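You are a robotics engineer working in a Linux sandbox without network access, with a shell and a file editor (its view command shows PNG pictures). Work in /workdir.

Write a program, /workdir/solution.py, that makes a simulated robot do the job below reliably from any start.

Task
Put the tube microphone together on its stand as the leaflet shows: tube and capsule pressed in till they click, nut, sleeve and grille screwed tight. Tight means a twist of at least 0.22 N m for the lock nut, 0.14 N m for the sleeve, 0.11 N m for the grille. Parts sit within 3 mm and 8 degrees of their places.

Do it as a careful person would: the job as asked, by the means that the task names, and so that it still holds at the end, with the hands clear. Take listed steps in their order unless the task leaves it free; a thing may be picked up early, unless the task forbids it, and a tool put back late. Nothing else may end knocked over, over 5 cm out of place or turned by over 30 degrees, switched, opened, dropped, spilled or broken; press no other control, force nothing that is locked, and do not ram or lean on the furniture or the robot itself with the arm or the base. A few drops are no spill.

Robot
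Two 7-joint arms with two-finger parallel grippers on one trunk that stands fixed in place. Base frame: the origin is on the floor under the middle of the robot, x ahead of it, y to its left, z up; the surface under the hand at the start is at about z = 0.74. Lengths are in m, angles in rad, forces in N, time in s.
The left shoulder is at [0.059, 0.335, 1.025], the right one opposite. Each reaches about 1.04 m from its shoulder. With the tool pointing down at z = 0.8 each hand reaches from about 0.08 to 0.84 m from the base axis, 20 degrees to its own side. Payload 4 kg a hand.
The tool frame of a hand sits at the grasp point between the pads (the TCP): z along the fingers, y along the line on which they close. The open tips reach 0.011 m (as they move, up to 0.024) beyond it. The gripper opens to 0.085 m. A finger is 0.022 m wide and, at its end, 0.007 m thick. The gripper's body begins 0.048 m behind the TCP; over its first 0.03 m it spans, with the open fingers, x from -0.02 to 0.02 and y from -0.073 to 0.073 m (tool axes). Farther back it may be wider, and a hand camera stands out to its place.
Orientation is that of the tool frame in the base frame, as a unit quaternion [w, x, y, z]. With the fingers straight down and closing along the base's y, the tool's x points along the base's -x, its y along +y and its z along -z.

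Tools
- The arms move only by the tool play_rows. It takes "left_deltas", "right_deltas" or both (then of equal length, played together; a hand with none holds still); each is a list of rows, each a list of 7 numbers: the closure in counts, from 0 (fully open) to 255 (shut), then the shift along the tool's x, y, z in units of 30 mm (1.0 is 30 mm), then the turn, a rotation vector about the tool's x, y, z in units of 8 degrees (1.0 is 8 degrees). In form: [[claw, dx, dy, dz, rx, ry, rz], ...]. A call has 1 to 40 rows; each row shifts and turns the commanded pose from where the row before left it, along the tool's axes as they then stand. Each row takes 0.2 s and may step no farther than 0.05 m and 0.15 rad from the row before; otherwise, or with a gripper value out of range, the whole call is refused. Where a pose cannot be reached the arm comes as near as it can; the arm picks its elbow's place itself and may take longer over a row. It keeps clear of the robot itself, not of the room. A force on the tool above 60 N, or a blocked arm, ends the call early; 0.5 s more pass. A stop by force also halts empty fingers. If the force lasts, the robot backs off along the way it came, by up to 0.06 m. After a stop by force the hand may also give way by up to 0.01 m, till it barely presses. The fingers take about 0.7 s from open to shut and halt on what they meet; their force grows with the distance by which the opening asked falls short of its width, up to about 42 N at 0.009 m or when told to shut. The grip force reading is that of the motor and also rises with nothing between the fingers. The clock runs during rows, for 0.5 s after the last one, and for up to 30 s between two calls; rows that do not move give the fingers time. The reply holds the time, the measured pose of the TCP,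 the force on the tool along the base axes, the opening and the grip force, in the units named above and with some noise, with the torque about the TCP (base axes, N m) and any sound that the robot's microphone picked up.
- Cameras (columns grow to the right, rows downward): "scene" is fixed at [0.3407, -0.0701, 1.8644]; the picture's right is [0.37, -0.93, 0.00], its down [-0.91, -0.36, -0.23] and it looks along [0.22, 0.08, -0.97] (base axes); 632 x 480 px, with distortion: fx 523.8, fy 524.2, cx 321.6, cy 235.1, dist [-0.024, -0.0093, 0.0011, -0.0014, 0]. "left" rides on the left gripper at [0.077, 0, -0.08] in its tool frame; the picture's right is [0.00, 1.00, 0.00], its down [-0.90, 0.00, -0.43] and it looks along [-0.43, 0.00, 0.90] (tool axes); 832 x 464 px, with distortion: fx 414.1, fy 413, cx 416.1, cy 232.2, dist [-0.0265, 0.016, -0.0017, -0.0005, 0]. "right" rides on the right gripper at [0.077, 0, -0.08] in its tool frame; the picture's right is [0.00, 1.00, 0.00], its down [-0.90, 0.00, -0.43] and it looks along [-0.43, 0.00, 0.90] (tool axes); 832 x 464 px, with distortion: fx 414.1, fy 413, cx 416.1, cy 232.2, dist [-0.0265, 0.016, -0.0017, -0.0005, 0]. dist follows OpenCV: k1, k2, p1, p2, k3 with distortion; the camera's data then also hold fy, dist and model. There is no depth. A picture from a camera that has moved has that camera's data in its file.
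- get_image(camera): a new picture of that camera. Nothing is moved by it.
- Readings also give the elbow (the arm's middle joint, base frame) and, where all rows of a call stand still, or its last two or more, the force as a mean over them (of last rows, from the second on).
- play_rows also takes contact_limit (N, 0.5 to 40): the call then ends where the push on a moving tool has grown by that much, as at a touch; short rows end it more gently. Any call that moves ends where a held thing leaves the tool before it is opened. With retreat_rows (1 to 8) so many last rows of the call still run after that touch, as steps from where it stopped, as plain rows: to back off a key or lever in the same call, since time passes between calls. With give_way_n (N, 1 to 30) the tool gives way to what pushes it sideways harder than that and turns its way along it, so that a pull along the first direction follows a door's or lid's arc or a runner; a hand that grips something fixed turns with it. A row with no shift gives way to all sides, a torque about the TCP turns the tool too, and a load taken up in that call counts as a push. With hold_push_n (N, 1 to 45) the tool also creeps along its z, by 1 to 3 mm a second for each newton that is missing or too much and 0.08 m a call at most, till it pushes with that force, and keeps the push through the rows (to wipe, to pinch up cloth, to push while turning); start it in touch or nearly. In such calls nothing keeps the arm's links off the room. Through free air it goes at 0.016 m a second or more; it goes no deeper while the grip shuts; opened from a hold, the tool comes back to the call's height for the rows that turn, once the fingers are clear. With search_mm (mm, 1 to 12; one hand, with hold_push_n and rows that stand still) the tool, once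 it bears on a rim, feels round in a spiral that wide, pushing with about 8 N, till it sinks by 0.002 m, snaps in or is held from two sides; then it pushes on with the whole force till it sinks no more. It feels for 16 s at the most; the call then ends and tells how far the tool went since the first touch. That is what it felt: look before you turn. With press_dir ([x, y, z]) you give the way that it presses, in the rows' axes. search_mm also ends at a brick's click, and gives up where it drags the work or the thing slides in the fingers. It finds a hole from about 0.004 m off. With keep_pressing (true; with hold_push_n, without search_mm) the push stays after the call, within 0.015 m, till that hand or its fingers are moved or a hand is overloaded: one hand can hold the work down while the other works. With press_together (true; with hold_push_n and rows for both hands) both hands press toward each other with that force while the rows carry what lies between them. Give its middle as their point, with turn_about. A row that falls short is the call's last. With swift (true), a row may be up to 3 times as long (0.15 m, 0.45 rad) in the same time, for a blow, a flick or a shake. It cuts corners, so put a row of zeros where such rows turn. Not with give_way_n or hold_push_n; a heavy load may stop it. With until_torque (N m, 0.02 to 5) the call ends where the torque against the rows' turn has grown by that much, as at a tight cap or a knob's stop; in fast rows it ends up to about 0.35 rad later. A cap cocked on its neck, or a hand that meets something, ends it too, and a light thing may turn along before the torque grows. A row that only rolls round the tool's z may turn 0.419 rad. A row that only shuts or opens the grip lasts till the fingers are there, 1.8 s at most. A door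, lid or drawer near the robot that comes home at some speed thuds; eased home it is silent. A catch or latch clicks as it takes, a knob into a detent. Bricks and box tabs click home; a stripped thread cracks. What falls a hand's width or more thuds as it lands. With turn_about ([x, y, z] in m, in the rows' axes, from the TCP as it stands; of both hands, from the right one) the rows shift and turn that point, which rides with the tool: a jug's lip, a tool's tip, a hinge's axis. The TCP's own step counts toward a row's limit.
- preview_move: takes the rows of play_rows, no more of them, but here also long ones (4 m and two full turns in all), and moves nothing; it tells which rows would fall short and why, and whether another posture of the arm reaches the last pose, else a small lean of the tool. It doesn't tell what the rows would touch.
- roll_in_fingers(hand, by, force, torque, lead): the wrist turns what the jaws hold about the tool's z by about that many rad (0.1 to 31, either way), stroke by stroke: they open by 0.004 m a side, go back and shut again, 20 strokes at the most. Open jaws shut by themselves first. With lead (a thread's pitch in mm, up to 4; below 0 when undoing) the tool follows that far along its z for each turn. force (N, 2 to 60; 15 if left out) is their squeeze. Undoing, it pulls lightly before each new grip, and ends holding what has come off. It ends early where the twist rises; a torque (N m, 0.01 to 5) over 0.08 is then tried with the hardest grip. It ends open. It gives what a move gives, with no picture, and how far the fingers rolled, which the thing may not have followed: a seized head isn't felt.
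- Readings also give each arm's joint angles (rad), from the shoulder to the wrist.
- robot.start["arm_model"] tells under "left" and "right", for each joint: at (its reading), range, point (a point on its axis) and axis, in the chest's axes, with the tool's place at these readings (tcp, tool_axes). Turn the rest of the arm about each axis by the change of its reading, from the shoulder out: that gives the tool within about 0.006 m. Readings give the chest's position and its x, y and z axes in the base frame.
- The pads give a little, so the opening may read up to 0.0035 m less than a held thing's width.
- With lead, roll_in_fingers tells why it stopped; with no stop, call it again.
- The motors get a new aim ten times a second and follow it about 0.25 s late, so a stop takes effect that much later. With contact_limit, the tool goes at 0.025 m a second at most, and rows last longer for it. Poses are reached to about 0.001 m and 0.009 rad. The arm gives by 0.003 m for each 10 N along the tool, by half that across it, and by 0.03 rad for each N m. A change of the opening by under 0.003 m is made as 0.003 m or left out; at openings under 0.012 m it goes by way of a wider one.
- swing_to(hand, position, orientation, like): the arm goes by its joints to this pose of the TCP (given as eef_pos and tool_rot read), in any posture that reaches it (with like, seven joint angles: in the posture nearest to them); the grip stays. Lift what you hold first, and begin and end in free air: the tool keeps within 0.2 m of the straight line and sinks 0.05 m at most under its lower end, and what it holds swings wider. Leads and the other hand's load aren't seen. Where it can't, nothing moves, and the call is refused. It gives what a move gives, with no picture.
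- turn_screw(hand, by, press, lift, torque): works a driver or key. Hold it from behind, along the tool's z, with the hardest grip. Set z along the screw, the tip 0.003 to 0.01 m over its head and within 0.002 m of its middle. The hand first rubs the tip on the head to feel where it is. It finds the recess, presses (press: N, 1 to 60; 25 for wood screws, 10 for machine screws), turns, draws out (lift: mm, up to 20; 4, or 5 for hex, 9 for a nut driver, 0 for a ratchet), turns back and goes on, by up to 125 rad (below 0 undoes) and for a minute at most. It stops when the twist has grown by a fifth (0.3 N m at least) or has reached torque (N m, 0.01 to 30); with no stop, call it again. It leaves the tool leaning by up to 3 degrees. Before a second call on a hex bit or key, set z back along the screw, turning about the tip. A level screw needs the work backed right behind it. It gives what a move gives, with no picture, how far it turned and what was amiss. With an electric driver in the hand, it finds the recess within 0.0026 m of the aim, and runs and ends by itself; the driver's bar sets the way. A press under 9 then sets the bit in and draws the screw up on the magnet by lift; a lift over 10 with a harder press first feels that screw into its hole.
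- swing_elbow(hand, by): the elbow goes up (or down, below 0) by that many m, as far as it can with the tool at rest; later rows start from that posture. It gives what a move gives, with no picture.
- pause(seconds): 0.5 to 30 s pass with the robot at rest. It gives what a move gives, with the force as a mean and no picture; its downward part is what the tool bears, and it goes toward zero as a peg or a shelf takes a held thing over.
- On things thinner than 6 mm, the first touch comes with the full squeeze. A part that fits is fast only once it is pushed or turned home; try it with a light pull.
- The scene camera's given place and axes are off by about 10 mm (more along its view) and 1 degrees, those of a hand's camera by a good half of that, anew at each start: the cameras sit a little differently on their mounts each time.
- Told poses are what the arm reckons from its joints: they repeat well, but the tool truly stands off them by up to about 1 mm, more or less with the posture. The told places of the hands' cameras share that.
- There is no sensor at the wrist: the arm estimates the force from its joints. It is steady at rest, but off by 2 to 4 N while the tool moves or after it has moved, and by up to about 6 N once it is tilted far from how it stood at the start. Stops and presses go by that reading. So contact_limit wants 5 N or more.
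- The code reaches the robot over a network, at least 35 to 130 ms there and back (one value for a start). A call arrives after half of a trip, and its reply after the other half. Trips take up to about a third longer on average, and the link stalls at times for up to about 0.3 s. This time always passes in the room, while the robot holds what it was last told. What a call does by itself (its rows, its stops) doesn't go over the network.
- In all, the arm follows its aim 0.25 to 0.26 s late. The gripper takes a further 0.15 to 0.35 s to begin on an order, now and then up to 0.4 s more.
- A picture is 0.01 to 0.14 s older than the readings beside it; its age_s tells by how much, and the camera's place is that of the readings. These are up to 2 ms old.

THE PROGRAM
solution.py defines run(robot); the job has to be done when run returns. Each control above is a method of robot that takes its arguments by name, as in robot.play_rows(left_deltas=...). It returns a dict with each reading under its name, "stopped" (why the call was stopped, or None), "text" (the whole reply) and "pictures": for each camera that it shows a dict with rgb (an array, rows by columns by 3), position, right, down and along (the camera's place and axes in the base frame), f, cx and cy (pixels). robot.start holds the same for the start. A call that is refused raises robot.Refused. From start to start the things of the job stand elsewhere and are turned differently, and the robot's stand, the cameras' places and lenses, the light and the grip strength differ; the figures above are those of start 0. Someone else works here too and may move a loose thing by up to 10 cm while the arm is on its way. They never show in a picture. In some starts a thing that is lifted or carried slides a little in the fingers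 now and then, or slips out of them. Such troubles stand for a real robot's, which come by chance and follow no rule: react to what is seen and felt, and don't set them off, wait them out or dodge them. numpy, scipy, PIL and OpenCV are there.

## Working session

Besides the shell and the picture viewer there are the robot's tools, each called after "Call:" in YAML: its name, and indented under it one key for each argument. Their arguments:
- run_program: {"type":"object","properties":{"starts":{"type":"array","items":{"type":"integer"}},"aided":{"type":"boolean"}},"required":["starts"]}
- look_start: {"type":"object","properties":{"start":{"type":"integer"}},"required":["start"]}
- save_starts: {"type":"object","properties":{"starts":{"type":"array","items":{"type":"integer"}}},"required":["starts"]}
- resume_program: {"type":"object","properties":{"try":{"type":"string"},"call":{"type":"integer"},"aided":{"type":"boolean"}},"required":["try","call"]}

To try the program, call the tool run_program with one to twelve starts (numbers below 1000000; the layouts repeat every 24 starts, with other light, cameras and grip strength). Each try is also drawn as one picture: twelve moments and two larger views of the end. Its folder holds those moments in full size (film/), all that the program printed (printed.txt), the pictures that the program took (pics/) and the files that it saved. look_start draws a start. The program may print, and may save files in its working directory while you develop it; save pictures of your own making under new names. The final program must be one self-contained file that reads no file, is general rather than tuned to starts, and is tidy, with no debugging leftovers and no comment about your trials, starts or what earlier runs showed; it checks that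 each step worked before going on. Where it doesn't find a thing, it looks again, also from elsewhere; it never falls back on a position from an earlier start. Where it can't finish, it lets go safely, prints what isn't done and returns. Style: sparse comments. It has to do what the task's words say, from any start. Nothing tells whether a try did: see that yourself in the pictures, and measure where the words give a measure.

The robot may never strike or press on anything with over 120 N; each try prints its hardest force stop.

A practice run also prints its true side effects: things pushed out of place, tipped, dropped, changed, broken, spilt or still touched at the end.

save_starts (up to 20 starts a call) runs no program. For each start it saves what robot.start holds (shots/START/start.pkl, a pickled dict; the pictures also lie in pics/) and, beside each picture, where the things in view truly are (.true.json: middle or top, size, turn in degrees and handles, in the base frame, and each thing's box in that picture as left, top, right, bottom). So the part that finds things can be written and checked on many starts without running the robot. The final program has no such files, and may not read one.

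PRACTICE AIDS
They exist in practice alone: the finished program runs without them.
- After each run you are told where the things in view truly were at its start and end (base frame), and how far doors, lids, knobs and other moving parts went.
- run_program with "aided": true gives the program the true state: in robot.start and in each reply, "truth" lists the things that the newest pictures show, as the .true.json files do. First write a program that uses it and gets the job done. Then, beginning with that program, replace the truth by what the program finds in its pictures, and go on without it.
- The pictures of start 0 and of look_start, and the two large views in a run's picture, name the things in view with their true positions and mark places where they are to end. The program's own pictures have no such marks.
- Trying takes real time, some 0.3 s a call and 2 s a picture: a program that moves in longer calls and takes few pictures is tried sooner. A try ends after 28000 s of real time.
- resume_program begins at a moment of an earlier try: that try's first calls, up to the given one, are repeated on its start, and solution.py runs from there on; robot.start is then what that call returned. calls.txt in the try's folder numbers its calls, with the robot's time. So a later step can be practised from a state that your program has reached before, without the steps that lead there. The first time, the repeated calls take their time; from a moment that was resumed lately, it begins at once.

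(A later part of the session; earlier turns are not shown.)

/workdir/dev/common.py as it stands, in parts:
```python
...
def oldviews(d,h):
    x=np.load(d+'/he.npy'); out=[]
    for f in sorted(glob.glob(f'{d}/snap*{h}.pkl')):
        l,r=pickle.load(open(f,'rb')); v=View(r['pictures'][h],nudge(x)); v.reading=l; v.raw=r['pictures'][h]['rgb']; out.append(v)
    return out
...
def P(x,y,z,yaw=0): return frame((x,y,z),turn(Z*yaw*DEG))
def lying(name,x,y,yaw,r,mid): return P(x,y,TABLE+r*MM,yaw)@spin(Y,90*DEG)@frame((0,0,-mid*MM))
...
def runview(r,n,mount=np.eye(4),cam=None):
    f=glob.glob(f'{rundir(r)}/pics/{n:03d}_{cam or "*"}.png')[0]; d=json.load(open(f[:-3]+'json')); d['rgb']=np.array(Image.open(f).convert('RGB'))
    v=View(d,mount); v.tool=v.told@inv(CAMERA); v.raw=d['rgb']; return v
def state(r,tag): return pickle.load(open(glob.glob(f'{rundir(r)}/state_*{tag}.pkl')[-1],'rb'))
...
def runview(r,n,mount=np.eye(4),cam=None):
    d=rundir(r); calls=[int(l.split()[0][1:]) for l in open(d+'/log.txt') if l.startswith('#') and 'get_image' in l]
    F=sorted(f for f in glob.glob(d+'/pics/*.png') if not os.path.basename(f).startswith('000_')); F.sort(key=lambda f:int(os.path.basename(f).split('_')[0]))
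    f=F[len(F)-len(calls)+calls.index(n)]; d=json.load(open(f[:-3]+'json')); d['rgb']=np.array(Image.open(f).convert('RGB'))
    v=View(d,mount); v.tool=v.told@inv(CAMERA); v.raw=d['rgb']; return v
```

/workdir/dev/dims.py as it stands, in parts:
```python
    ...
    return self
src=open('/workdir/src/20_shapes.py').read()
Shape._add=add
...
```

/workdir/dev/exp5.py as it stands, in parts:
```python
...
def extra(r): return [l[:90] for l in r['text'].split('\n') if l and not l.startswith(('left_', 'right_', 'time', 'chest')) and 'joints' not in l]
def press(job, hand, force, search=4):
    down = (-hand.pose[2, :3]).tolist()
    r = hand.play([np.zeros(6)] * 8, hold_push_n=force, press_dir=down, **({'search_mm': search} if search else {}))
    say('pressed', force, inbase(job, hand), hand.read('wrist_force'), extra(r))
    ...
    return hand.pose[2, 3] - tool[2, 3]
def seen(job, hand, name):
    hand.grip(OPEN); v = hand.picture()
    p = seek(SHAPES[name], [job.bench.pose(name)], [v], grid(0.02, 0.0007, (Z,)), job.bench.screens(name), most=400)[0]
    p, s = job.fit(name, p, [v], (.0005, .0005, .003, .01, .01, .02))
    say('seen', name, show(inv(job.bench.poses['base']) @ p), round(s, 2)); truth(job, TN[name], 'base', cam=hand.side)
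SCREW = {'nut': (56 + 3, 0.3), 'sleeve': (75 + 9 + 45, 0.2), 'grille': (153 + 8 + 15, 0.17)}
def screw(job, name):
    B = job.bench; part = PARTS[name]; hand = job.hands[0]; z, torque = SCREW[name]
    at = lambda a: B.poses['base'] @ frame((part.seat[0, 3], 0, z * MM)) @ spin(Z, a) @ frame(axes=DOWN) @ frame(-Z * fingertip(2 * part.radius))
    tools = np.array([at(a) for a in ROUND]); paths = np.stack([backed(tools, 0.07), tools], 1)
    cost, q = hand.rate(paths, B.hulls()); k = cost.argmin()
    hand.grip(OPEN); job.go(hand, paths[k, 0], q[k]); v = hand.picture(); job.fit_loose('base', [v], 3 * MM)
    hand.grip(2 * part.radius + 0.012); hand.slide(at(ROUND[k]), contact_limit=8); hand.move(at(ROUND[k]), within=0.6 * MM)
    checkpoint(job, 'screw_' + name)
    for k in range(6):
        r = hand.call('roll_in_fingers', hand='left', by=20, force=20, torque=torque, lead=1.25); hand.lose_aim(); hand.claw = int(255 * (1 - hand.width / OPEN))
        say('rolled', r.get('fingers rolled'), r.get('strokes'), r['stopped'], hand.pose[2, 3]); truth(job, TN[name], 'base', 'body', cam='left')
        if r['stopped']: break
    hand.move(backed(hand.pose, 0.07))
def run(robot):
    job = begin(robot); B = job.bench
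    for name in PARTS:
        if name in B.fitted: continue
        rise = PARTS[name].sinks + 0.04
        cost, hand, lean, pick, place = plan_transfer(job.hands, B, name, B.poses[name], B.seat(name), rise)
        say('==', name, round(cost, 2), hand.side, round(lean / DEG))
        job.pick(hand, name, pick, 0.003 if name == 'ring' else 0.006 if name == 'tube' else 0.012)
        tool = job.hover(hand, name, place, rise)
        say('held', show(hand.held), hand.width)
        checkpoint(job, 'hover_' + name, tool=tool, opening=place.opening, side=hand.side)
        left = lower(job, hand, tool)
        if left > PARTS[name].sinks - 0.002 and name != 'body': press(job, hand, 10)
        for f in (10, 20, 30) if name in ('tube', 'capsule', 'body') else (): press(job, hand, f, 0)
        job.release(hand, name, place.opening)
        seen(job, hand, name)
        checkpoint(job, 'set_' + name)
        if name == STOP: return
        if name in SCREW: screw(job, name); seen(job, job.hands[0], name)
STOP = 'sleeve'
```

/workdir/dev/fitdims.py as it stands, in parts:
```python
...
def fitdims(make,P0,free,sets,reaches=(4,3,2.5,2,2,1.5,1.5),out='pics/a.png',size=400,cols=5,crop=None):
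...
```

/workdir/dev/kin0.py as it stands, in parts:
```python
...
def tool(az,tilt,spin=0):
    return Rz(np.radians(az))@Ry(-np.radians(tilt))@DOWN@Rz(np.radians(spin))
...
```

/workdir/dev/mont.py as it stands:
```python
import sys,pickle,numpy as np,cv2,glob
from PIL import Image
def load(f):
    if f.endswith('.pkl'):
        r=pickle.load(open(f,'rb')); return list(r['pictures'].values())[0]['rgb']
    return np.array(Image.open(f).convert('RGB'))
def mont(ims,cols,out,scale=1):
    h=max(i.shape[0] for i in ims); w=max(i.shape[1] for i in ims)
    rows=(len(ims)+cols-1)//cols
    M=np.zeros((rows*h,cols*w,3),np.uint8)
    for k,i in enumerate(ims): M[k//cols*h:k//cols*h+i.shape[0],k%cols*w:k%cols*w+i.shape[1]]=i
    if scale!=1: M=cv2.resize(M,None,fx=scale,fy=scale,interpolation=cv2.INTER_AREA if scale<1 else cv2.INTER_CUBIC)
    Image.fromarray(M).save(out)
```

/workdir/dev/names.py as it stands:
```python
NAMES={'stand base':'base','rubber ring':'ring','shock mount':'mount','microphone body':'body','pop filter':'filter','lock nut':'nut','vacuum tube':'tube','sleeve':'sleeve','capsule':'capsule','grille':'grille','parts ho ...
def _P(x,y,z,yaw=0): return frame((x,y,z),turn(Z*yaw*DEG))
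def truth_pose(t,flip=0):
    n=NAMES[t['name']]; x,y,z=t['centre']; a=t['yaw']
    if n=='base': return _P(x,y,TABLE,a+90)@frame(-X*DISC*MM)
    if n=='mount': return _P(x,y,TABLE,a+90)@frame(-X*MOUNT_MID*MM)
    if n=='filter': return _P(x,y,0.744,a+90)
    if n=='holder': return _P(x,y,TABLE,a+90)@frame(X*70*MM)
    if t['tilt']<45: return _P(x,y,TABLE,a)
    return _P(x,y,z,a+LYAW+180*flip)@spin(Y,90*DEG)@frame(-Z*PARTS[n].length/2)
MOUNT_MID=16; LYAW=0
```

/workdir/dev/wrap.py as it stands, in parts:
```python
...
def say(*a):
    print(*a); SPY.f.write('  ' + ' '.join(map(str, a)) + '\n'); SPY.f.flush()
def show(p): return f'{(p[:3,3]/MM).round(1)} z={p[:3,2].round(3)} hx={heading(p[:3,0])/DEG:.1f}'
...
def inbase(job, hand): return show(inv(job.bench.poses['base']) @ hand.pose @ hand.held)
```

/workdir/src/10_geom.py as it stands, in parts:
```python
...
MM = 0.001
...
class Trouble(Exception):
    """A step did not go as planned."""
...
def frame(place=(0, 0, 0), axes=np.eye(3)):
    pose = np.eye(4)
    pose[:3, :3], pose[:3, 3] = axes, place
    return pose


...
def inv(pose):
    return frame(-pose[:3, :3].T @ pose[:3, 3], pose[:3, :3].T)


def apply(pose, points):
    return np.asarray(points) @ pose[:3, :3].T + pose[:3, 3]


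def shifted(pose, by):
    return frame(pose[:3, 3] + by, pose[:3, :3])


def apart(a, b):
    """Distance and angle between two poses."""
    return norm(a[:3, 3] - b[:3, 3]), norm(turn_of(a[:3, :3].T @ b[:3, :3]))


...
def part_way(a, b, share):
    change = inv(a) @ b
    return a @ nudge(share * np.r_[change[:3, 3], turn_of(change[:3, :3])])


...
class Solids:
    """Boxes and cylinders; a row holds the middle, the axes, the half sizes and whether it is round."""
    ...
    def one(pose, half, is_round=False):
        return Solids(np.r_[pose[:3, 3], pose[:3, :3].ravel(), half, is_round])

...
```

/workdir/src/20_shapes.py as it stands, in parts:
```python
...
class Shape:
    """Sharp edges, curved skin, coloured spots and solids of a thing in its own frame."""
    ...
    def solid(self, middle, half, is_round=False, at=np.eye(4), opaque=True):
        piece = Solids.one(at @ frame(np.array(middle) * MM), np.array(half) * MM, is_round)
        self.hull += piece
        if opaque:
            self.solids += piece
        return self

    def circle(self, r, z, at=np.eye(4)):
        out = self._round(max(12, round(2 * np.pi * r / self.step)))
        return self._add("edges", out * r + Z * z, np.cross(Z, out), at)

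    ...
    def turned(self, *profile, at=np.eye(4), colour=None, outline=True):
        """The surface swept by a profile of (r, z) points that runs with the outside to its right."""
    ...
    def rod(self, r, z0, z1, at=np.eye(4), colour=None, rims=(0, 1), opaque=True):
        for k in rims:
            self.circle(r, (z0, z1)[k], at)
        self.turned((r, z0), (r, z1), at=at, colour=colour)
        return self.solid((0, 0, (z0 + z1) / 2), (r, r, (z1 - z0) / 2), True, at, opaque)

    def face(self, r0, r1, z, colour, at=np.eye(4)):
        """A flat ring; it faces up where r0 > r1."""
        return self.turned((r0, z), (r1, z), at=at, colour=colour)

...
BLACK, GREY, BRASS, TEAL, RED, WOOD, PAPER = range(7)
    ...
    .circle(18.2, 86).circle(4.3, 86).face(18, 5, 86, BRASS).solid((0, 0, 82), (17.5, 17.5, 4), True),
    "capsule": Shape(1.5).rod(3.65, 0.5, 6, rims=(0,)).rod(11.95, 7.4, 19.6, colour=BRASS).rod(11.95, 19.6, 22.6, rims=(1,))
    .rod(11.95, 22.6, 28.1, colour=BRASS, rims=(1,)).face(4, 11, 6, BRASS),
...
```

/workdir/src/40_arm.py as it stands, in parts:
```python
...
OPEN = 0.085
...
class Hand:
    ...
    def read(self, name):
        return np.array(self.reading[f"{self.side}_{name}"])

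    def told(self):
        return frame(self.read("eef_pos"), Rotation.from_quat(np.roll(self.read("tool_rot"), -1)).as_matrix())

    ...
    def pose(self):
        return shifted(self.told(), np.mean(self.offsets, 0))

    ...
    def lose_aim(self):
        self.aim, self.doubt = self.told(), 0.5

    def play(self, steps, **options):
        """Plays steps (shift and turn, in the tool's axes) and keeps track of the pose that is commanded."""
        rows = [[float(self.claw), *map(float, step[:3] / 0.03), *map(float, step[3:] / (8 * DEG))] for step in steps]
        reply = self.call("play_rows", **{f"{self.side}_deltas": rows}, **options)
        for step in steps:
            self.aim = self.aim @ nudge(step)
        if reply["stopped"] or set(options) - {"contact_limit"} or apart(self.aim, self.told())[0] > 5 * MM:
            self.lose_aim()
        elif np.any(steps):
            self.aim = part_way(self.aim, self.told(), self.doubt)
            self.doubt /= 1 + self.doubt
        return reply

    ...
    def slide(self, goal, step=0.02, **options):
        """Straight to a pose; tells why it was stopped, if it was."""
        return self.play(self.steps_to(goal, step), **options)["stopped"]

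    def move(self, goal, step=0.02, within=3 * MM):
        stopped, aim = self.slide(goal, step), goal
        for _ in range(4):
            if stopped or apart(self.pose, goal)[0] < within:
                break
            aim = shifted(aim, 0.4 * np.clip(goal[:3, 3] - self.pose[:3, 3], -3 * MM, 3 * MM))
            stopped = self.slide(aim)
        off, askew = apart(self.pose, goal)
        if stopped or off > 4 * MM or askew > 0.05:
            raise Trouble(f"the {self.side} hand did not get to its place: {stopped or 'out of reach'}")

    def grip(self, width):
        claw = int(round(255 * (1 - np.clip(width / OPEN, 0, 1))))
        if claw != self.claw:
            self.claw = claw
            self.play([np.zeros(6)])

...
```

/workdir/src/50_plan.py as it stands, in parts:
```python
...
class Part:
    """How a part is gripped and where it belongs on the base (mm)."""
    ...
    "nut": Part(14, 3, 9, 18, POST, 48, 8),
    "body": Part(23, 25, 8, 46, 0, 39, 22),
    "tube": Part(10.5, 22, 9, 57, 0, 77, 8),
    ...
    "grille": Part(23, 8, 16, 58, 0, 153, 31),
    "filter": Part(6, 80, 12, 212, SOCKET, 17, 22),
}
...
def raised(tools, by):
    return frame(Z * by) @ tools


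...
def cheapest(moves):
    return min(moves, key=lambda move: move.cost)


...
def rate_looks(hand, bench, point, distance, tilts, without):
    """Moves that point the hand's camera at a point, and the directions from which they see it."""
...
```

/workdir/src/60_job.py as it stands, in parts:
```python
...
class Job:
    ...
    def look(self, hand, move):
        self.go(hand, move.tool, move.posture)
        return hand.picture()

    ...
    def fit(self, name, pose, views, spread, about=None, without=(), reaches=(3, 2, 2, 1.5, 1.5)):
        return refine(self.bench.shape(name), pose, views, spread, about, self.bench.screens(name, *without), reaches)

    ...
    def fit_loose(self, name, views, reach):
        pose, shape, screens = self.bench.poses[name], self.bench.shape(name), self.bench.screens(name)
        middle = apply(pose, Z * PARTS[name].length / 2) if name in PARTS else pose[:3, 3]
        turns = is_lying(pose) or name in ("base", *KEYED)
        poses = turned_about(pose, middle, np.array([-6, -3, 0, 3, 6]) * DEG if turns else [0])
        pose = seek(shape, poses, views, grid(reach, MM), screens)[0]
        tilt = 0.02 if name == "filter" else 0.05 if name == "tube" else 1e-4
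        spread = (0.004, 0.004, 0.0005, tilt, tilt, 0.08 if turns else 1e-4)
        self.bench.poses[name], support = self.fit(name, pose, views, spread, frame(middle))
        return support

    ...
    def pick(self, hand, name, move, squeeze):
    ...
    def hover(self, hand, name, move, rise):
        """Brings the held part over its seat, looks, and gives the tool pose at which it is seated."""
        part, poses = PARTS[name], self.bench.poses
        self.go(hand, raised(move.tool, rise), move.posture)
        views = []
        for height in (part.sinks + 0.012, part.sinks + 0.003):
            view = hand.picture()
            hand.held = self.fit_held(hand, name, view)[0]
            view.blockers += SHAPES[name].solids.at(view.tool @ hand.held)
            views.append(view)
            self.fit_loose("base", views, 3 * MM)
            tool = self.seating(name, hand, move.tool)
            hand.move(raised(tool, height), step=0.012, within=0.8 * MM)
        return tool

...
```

View /workdir/pics/a.png

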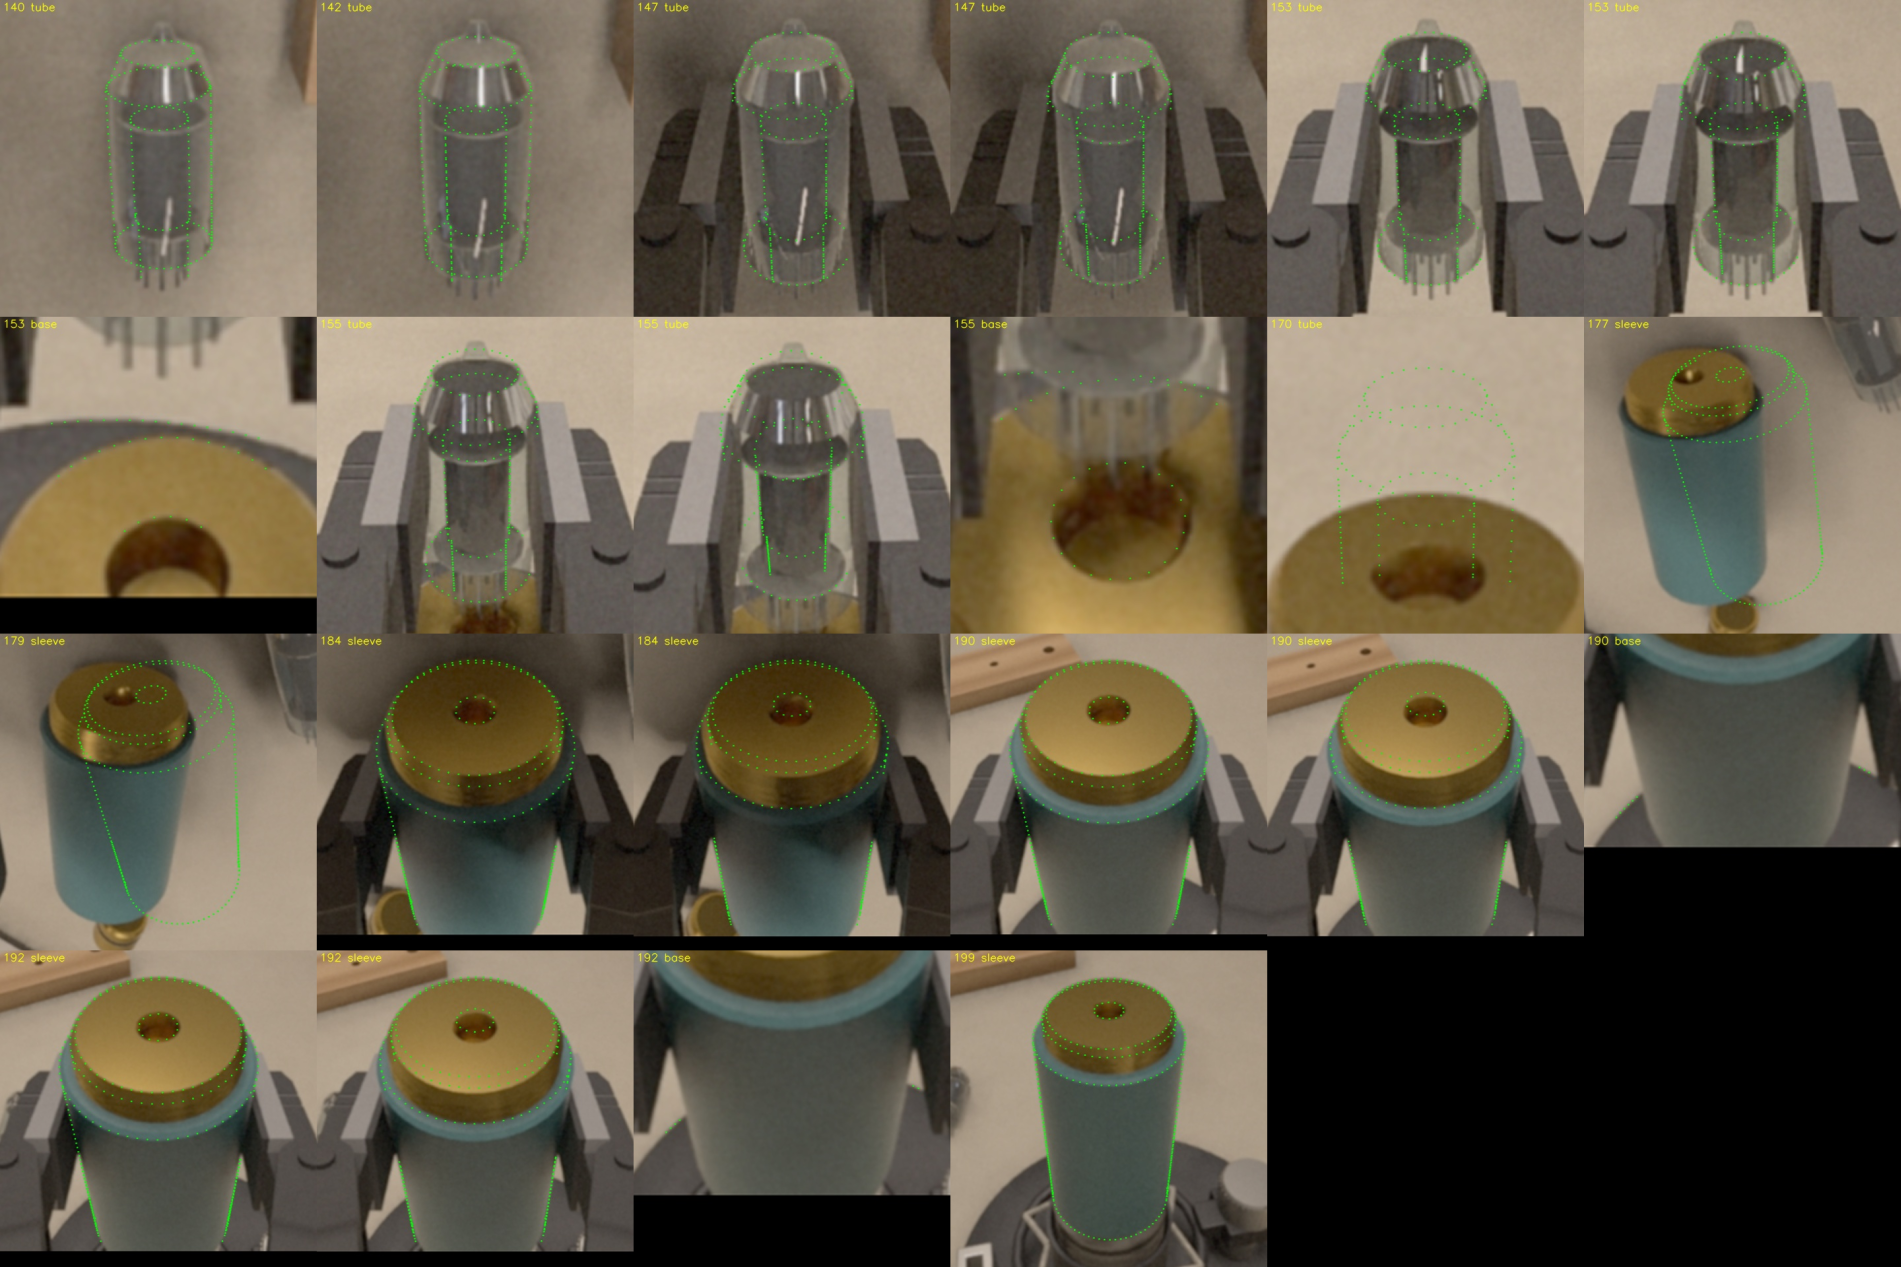

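```bash
cd /workdir && grep -E '^#(12[5-9]|13[0-4]|19[3-9]) ' runs/014_start18/log.txt | cut -c1-330 | grep -v get_image; cat > /tmp/t.py <<'E'
exec(open('/workdir/dev/common.py').read())
s=state('014','hover_tube'); m=s['hands'][1]['mount']
ims=[]
for n in (142,147,153,155):
    v=runview('014',n,m); im=(255*(v.raw/255.)**0.6).astype(np.uint8)
    c=im[150:464,336:496] if n!=142 else im[110:424,336:496]
    ims.append(cv2.resize(c,None,fx=3,fy=3,interpolation=cv2.INTER_CUBIC))
mont(ims,4,'pics/a.png')
E
python3 /tmp/t.py
```

```text
#125 play_rows 1 rows claw 153 sum [ 0.05 -0.    0.3  -0.   -0.01  0.  ] t=381.1 pos=[0.4927, 0.1455, 0.8526] F=[0.7, -0.4, -1.5] T=[0.04, 0.2, 0.05] w=0.0456 g=42.8
#126 pause seconds=0.5 t=382.1
#127 play_rows 20 rows claw 153 sum [ 0.17  0.    0.95 -0.   -0.   -0.  ] contact_limit=6 t=386.6 pos=[0.4926, 0.1452, 0.8291] F=[0.3, -0.6, 0.2] T=[0.01, 0.09, 0.09] w=0.0456 g=43.0 | ["stopped in row 20 (left hand): the force on the tool changed by as much as was asked; the commanded pose now lies on the row's line, as far alo
#128 play_rows 8 rows claw 153 sum [0. 0. 0. 0. 0. 0.] hold_push_n=10 press_dir=[0.174, 0.001, 0.985] t=388.8 pos=[0.4929, 0.145, 0.8291] F=[-1.7, 0.7, 8.6] T=[-0.04, 0.13, 0.08] w=0.0456 g=42.8
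#129 play_rows 8 rows claw 153 sum [0. 0. 0. 0. 0. 0.] hold_push_n=20 press_dir=[0.177, 0.0, 0.984] t=390.9 pos=[0.4931, 0.1449, 0.829] F=[-3.4, 2.3, 19.7] T=[0.08, 0.2, 0.11] w=0.0456 g=43.3
#130 play_rows 8 rows claw 153 sum [0. 0. 0. 0. 0. 0.] hold_push_n=30 press_dir=[0.181, 0.002, 0.984] t=393.1 pos=[0.4933, 0.1446, 0.829] F=[-5.9, 3.5, 29.0] T=[0.28, 0.24, 0.1] w=0.0456 g=42.4
#131 play_rows 1 rows claw 75 sum [0. 0. 0. 0. 0. 0.] t=394.7 pos=[0.494, 0.1448, 0.829] F=[-0.6, -1.4, -0.1] T=[0.15, -0.07, 0.1] w=0.0596 g=0.0
#132 play_rows 3 rows claw 75 sum [-0.02 -0.01 -1.66  0.    0.    0.  ] t=395.9 pos=[0.4864, 0.139, 0.8627] F=[-0.2, -0.5, -3.0] T=[0.06, -0.05, 0.04] w=0.0596 g=0.0
#133 play_rows 1 rows claw 75 sum [-0.11 -0.06 -0.54  0.01 -0.04 -0.02] t=396.7 pos=[0.488, 0.138, 0.8796] F=[0.9, -0.4, -1.3] T=[0.05, 0.15, 0.05] w=0.0596 g=0.1
#134 play_rows 1 rows claw 0 sum [0. 0. 0. 0. 0. 0.] t=397.8 pos=[0.4881, 0.1381, 0.8794] F=[1.4, -0.8, -1.1] T=[0.09, 0.22, 0.06] w=0.0852 g=0.1
#193 play_rows 1 rows claw 153 sum [-0.29 -0.01  0.1  -0.   -0.01 -0.  ] t=488.5 pos=[0.4964, 0.1542, 0.9344] F=[-1.1, 3.7, 0.6] T=[0.23, -0.06, 0.26] w=0.0444 g=39.1
#194 pause seconds=0.5 t=489.6
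#195 play_rows 38 rows claw 153 sum [-2.13  0.01  0.57 -0.    0.    0.  ] contact_limit=6 t=497.1 pos=[0.4969, 0.1559, 0.8791] F=[0.1, 3.3, 3.2] T=[0.42, -0.15, 0.17] w=0.0444 g=39.7 | ["stopped in row 35 (left hand): the force on the tool changed by as much as was asked; the commanded pose now lies on the row's line, as far alo
#196 play_rows 1 rows claw 75 sum [0. 0. 0. 0. 0. 0.] t=498.4 pos=[0.4969, 0.1559, 0.8791] F=[0.0, 3.7, 2.5] T=[0.38, -0.11, 0.19] w=0.0604 g=0.0
#197 play_rows 3 rows claw 75 sum [-0.   -0.   -1.67  0.    0.    0.  ] t=499.6 pos=[0.5071, 0.2038, 0.8925] F=[-0.2, 1.8, 0.9] T=[0.2, -0.04, 0.11] w=0.0604 g=0.1
#198 play_rows 1 rows claw 0 sum [0. 0. 0. 0. 0. 0.] t=501.0 pos=[0.5071, 0.2037, 0.8924] F=[-0.2, 2.0, 1.0] T=[0.21, -0.04, 0.11] w=0.0852 g=0.1
```

View /workdir/pics/a.png

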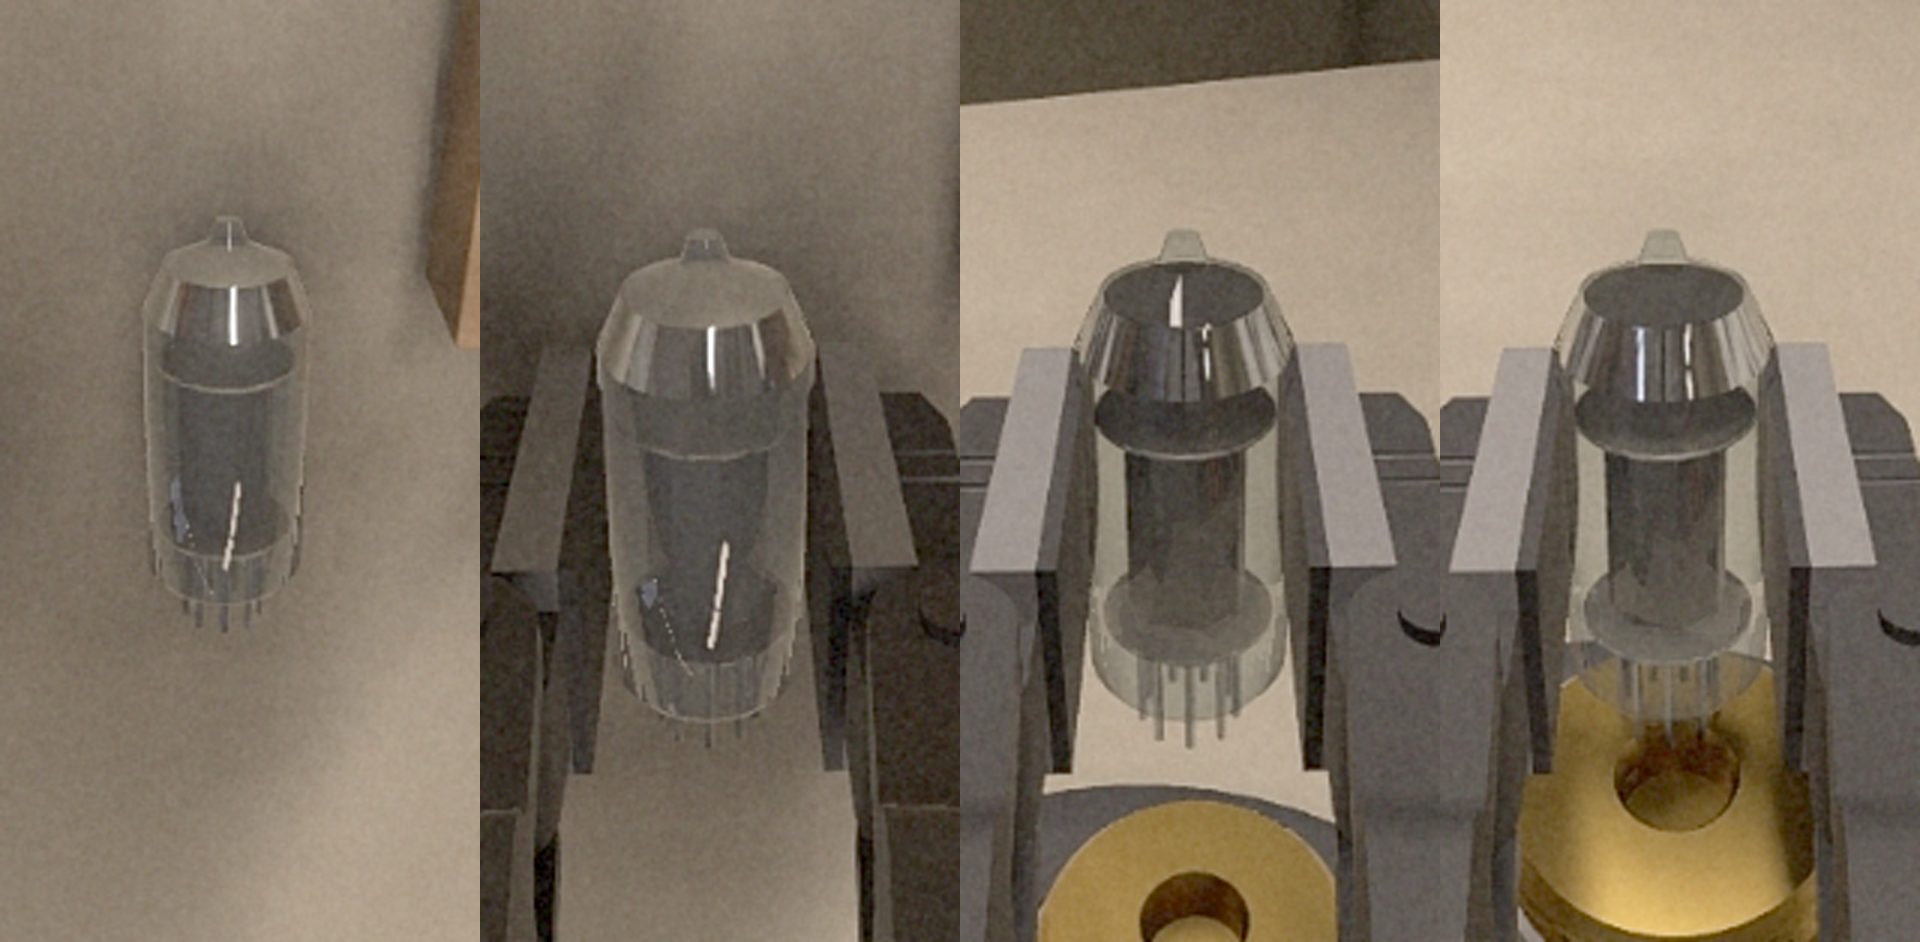

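```bash
cd /workdir && python3 - <<'E'
import json
for t in json.load(open('/workdir/shots/18/pics/000_scene.true.json'))['things']:
    print(t['name'], t.get('size'), t.get('foot_top_z'))
E
cat > /tmp/t.py <<'E'
exec(open('/workdir/dev/fitdims.py').read())
s=state('014','hover_tube'); m=s['hands'][1]['mount']
def make(R,g0,g1,rc0,c0,rc1,c1,Rm,m0,m1,Ra,L,rp):
    S=Shape(1.0).rod(R,g0,g1,rims=(0,),opaque=False).circle(Rm,m0).circle(Rm,m1).circle(rc0,c0).circle(rc1,c1).circle(rp,L)
    S.turned((rc0,c0),(rc1,c1)).rod(Ra,m0,m1,rims=())
    return S.solid((0,0,m1),(Rm,Rm,.45),True).solid((0,0,m0),(Rm,Rm,.45),True).solid((0,0,c0+1),(rc0-.6,rc0-.6,1),True).solid((0,0,(c0+c1)/2),(rc1,rc1,(c1-c0)/2),True)
P0=dict(R=10.5,g0=8,g1=44,rc0=9.8,c0=45.5,rc1=6.8,c1=52.5,Rm=8.4,m0=15,m1=39,Ra=5.8,L=57,rp=1.2)
V=[runview('014',n,m) for n in (140,142,147,153,155)]
tab=lying('',.4566,-.2688,107,10.5,28.5)
Bv=oldviews('runs/006_start0','right')
ly=[.002,.002,.0003,.003,.003,.03]; fr=[.001,.001,.001,.003,.003,.003]
h=inv(V[2].tool)@tab; print(show(h))
sets=[(V[:3],tab,ly),(Bv[7:11],lying('',.52,-.154,16,10.5,28.5),ly)]+[([v],v.tool@h,fr) for v in V[3:]]
for v in V[2:]: v.blockers=sum((Solids.one(v.tool@frame((0,sd*.0137,.005)),(.011,.0035,.019)) for sd in (1,-1)),Solids())
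fitdims(make,P0,[k for k in P0 if k not in('g1','rp','c1')],sets,cols=5,reaches=(3,2.5,2,2,1.5,1.5,1.5),size=380)
for S in sets[2:]: print(show(inv(S[0][0].tool)@S[1]))
E
python3 /tmp/t.py
```

```text
stand base [0.18, 0.18, 0.056] [0.74, 0.796]
rubber ring [0.028, 0.028, 0.01] [0.74, 0.75]
shock mount [0.093, 0.124, 0.025] [0.739, 0.764]
microphone body [0.046, 0.046, 0.046] [0.74, 0.786]
pop filter [0.097, 0.013, 0.214] [0.744, 0.958]
lock nut [0.028, 0.028, 0.018] [0.74, 0.758]
vacuum tube [0.021, 0.021, 0.057] [0.738, 0.763]
sleeve [0.046, 0.046, 0.086] [0.74, 0.786]
capsule [0.024, 0.024, 0.029] [0.74, 0.764]
grille [0.046, 0.046, 0.058] [0.74, 0.786]
parts holder [0.07, 0.21, 0.024] [0.74, 0.764]
[-32.53  -0.02  14.28] z=[ 0.999 -0.01   0.053] hx=177.2
R=10.42(0.03) g0=9.78(0.13) rc0=10.01(0.06) c0=45.63(0.10) rc1=7.88(0.06) Rm=8.89(0.03) m0=15.44(0.09) m1=39.41(0.07) Ra=6.06(0.03) L=58.17(0.12)
    [ 465.17 -295.97  750.3 ] z=[-0.288  0.958  0.005] hx=110.7 0.149
    [ 492.69 -162.17  750.41] z=[0.961 0.276 0.002] hx=25.7 0.264
    [494.58 146.59 864.79] z=[0.014 0.051 0.999] hx=74.9 0.355
    [495.58 152.59 832.36] z=[0.039 0.136 0.99 ] hx=75.0 0.308
[-32.53  -0.02  14.28] z=[ 0.999 -0.01   0.053] hx=177.2
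[-32.53  -0.02  14.28] z=[ 0.999 -0.01   0.053] hx=177.2
```

View /workdir/pics/a.png

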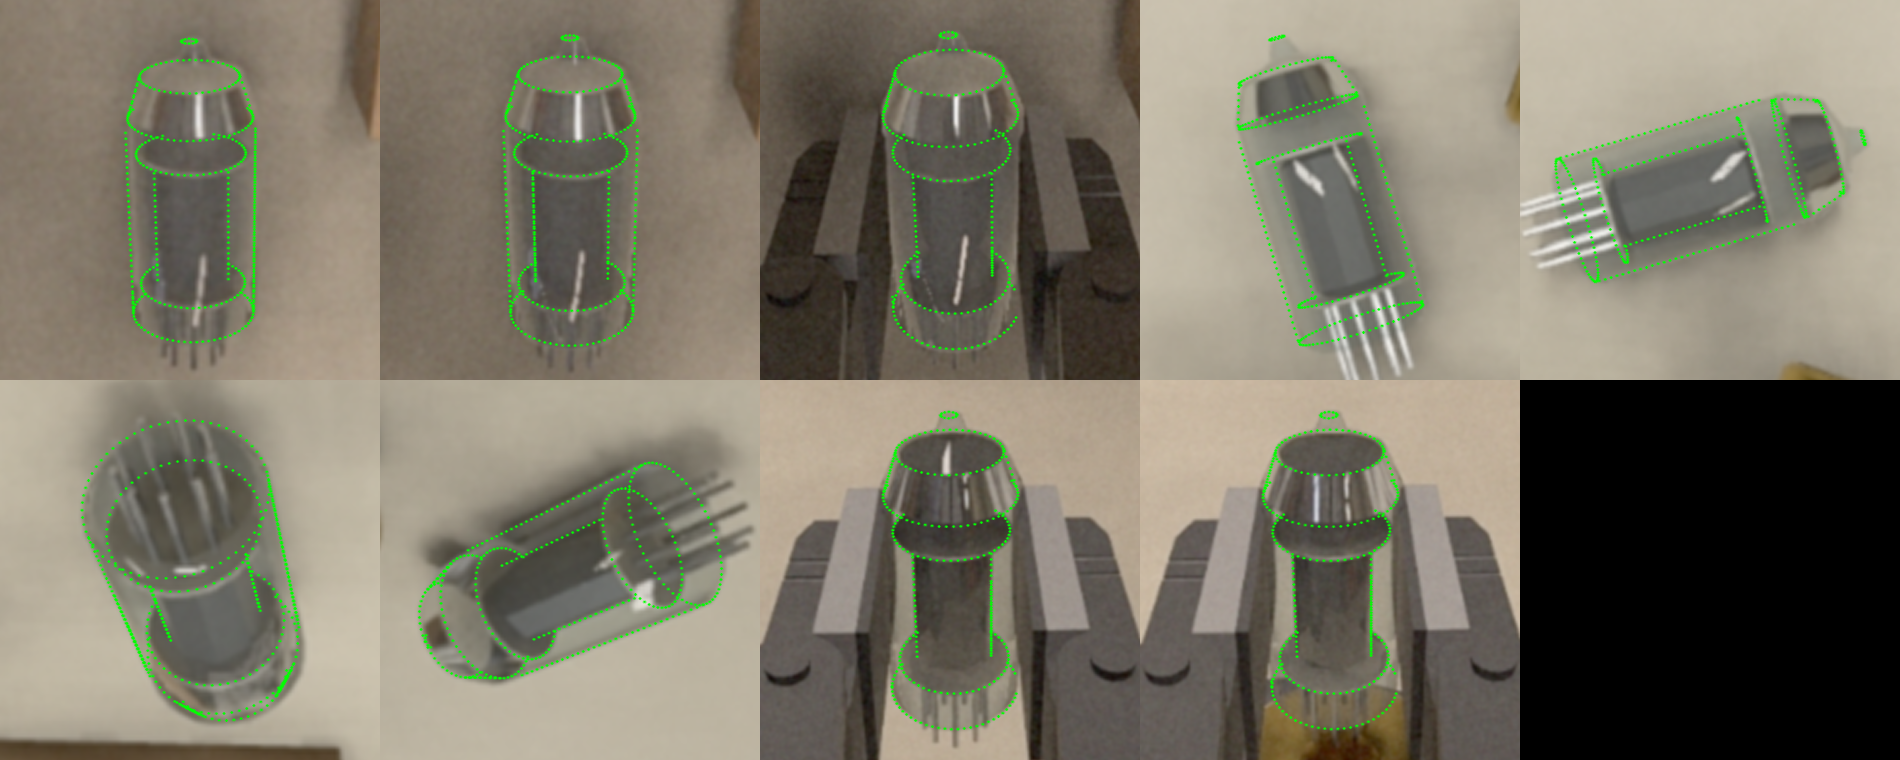

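```bash
cd /workdir && cat > /tmp/t.py <<'E'
exec(open('/workdir/dev/fitdims.py').read())
s=state('014','hover_sleeve'); m=s['hands'][0]['mount']; held=s['hands'][0]['held']
def make(R,z0,z1,ri,r,b0,b1,rt,zt,rh):
    return Shape(1.5).rod(R,z0,z1).circle(ri,0).rod(r,b0,b1,rims=(0,)).circle(rt,zt).circle(rh,zt).solid((0,0,82),(17.5,17.5,zt-82),True)
P0=dict(R=22.9,z0=.1,z1=76.5,ri=20,r=19.5,b0=77.5,b1=84.2,rt=18.2,zt=86,rh=4.3)
V=[runview('014',n,m) for n in (184,190,192,199)]
Bv=oldviews('runs/006_start0','right')
ly=[.002,.002,.0003,.003,.003,.03]; fr=[.002,.001,.002,.003,.003,.003]
sets=[(Bv[14:18],lying('',.694,-.308,126,23,43),ly)]+[([v],v.tool@held,fr) for v in V[:3]]+[(V[3:],P(.495,.1472,.8215),[.001,.001,.001,.002,.002,1e-4])]
for v in V[:3]: v.blockers=sum((Solids.one(v.tool@frame((0,sd*.026,.004)),(.011,.0035,.019)) for sd in (1,-1)),Solids())
fitdims(make,P0,[k for k in P0 if k not in('b1','zt')],sets,cols=4,reaches=(4,3,2.5,2,2,1.5,1.5,1.5),size=460)
E
python3 /tmp/t.py
```

```text
R=22.95(0.03) z0=0.07(0.07) z1=76.94(0.05) ri=22.56(0.09) r=19.80(0.04) b0=78.21(0.07) rt=18.22(0.04) rh=4.85(0.05)
    [ 719.29 -341.38  763.13] z=[-0.584  0.812 -0.001] hx=-72.3 0.37
    [656.16  56.06 762.06] z=[-0.414 -0.91   0.008] hx=-116.6 0.36
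    [494.89 149.2  911.34] z=[0.006 0.002 1.   ] hx=-102.1 0.554
    [495.25 148.82 886.07] z=[0.005 0.    1.   ] hx=-102.2 0.552
    [495.37 147.84 821.09] z=[-0.001 -0.001  1.   ] hx=-0.0 0.414
```

View /workdir/pics/a.png

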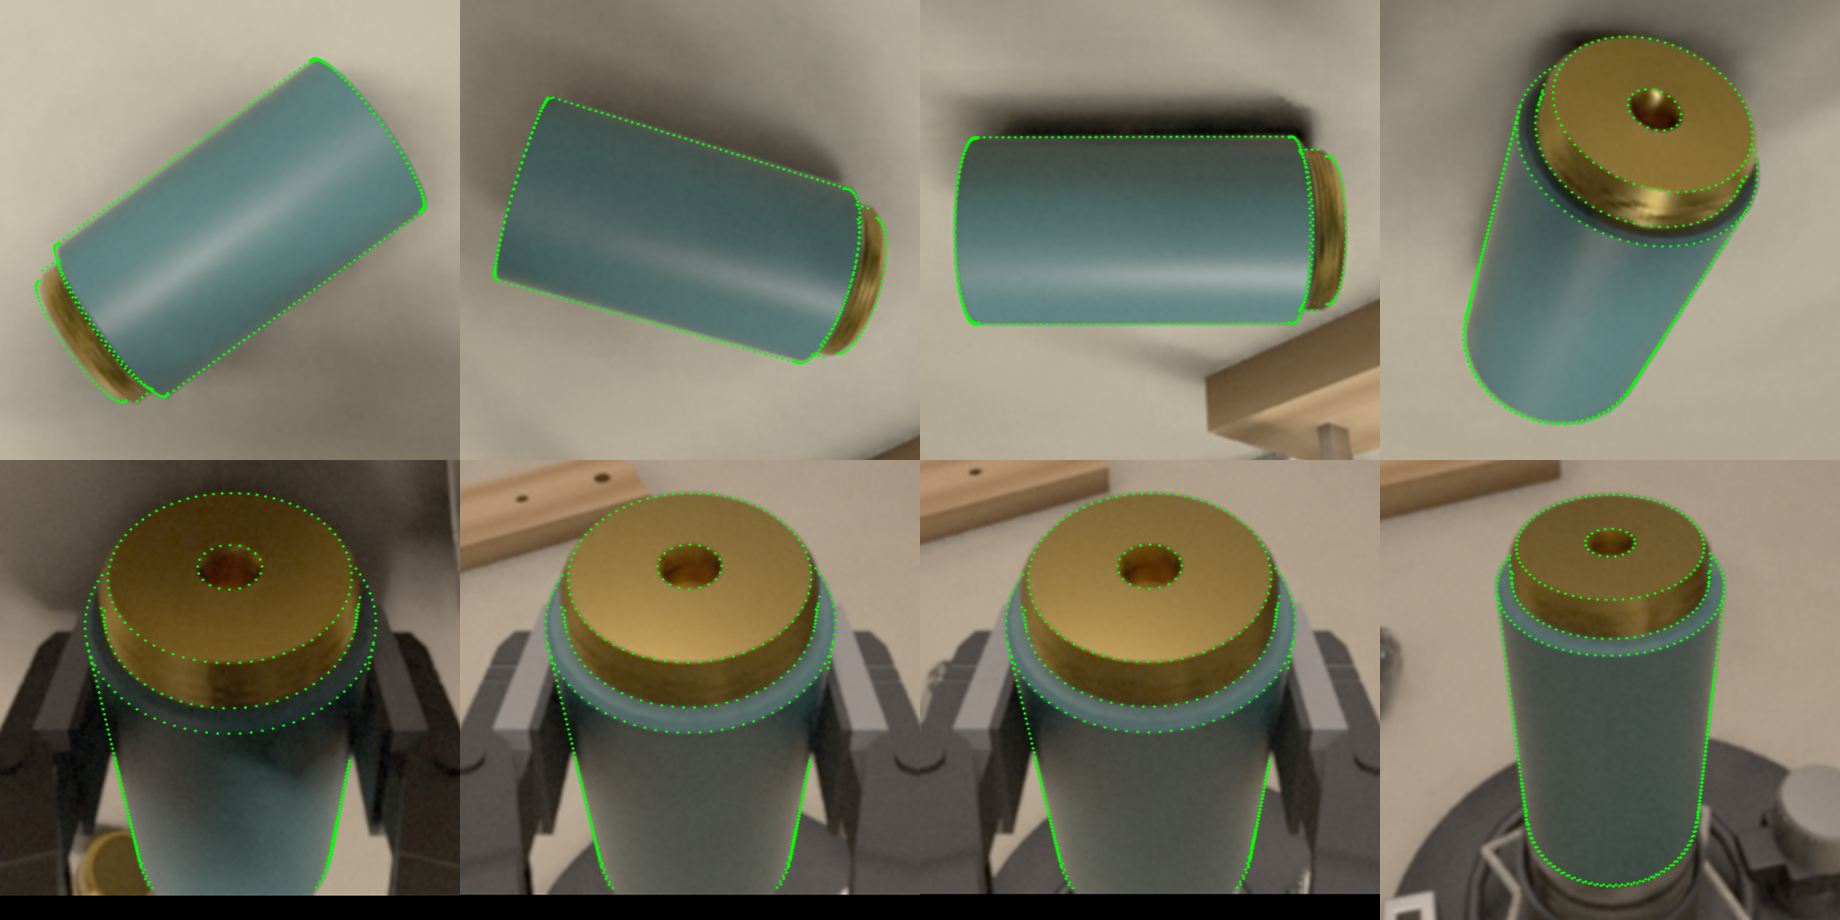

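```bash
cd /workdir && cat > dev/sub.py <<'E'
def sub(f,a,b):
    f='/workdir/'+f; s=open(f).read(); assert s.count(a)==1,(f,a,s.count(a)); open(f,'w').write(s.replace(a,b))
def between(f,a,b,new):
    f='/workdir/'+f; s=open(f).read(); assert s.count(a)==1,(f,a,s.count(a)); i=s.index(a); j=s.index(b,i+1) if b else len(s); open(f,'w').write(s[:i]+new+s[j:])
E
python3 - <<'E'
import sys; sys.path.insert(0,'dev')
from sub import *
between('src/20_shapes.py','    "tube":','    "capsule":','''    "tube": Shape(1.2).rod(5.2, 0, 14, rims=(), opaque=False).rod(10.45, 9, 43.2, rims=(0,), opaque=False)
    .rod(6.05, 14.6, 38.6, colour=GREY, rims=()).rod(8.9, 14.15, 15.1, rims=()).rod(8.9, 38.15, 39.1, rims=())
    .circle(8.9, 14.65).circle(8.9, 38.6).turned((10, 44.8), (7.9, 51.7), colour=GREY).circle(10, 44.8).circle(7.9, 51.7)
    .solid((0, 0, 45.8), (9.4, 9.4, 1), True).solid((0, 0, 48.2), (7.9, 7.9, 3.5), True)
    .solid((0, 0, 51), (7, 7, 6), True, opaque=False),
    "sleeve": Shape().rod(22.95, 0.1, 76.95, colour=TEAL).circle(20.3, 0).rod(19.8, 78.2, 84.2, colour=BRASS, rims=(0,))
    .circle(18.2, 86).circle(4.85, 86).face(18, 5, 86, BRASS).solid((0, 0, 82), (17.5, 17.5, 4), True),
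''')
between('src/50_plan.py','    "body": Part','    "filter": Part','''    "body": Part(23, 24, 10, 46, 0, 40, 21),
    "tube": Part(10.5, 22, 9, 57, 0, 77, 9),
    "sleeve": Part(23, 38, 16, 86, 0, 78, 57),
    "capsule": Part(12, 9.5, 9, 29, 0, 158, 6),
    "grille": Part(23, 8, 16, 58, 0, 156, 31),
''')
between('src/40_arm.py','        if reply["stopped"] or set(options)','        return reply','''        astray = apart(self.aim, self.told())[0] > 3 * MM
        if reply["stopped"] or "search_mm" in options or astray and self.doubt > 0.4:
            self.lose_aim()
        elif np.any(steps) and not astray:
            self.aim = part_way(self.aim, self.told(), self.doubt)
            self.doubt /= 1 + self.doubt
''')
between('src/40_arm.py','    def move(self','    def grip(','''    def move(self, goal, step=0.02, within=3 * MM):
        """Straight to a pose through free air."""
        stopped, aim = self.slide(goal, step, contact_limit=10), goal
        for _ in range(4):
            if stopped or apart(self.pose, goal)[0] < within:
                break
            aim = shifted(aim, 0.4 * np.clip(goal[:3, 3] - self.pose[:3, 3], -2 * MM, 2 * MM))
            stopped = self.slide(aim, contact_limit=10)
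        off, askew = apart(self.pose, goal)
        if stopped or off > max(within, 3 * MM) or askew > 0.05:
            raise Trouble(f"the {self.side} hand did not get to its place: {stopped or 'out of reach'}")

''')
sub('src/60_job.py','0.02 if name == "filter" else 0.05 if name == "tube" else 1e-4','0.02 if name == "filter" else 1e-4')
sub('src/60_job.py','''            self.fit_loose("base", views, 3 * MM)
''','''            poses["base"] = self.fit("base", poses["base"], views, (5e-4, 5e-4, 2e-4, 1e-4, 1e-4, 0.002))[0]
''')
between('dev/exp5.py','def press(','def seen(','''def search(job, hand, force):
    r = hand.play([np.zeros(6)] * 3, hold_push_n=force, press_dir=(-hand.pose[2, :3]).tolist(), search_mm=4)
    say('searched', force, inbase(job, hand), hand.read('wrist_force'), extra(r))
def press(job, hand, force):
    hand.slide(raised(hand.pose, -force / 1200), step=0.001, contact_limit=force)
    say('pressed', force, inbase(job, hand), hand.read('wrist_force'), extra(hand.reading))
def lower(job, hand, tool, limit=6):
    hand.slide(raised(tool, -0.006), step=0.0015, contact_limit=limit)
    say('lowered', inbase(job, hand), hand.read('wrist_force'), extra(hand.reading))
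    return hand.pose[2, 3] - tool[2, 3]
''')
between('dev/exp5.py','SCREW =','def screw','''SCREW = {'nut': (56 + 3, 0.3), 'sleeve': (81.5 + 60, 0.2), 'grille': (160 + 22, 0.17)}
''')
sub('dev/exp5.py','''press(job, hand, 10)
        for f in (10, 20, 30) if name in ('tube', 'capsule', 'body') else (): press(job, hand, f, 0)''','''search(job, hand, 9)
        for f in (10, 15, 20, 25, 30, 35) if name in ('tube', 'capsule') else (): press(job, hand, f)''')
sub('dev/exp5.py',"0.006 if name == 'tube' else 0.012","0.012")
sub('dev/exp5.py',"STOP = 'sleeve'","STOP = ''")
sub('dev/exp5.py',"""        job.pick(""","""        if name == 'tube':
            hand.grip(OPEN); v = job.look(hand, cheapest(rate_looks(hand, B, apply(B.poses['base'], Z * 0.06), 0.2, (30, 45), ('base',)))); job.fit_loose('base', [v], 3 * MM)
        job.pick(""")
E
python3 dev/build.py runs/014_start18/state_137_set_body.pkl dev/names.py dev/exp5.py && echo built
```

```text
built
```

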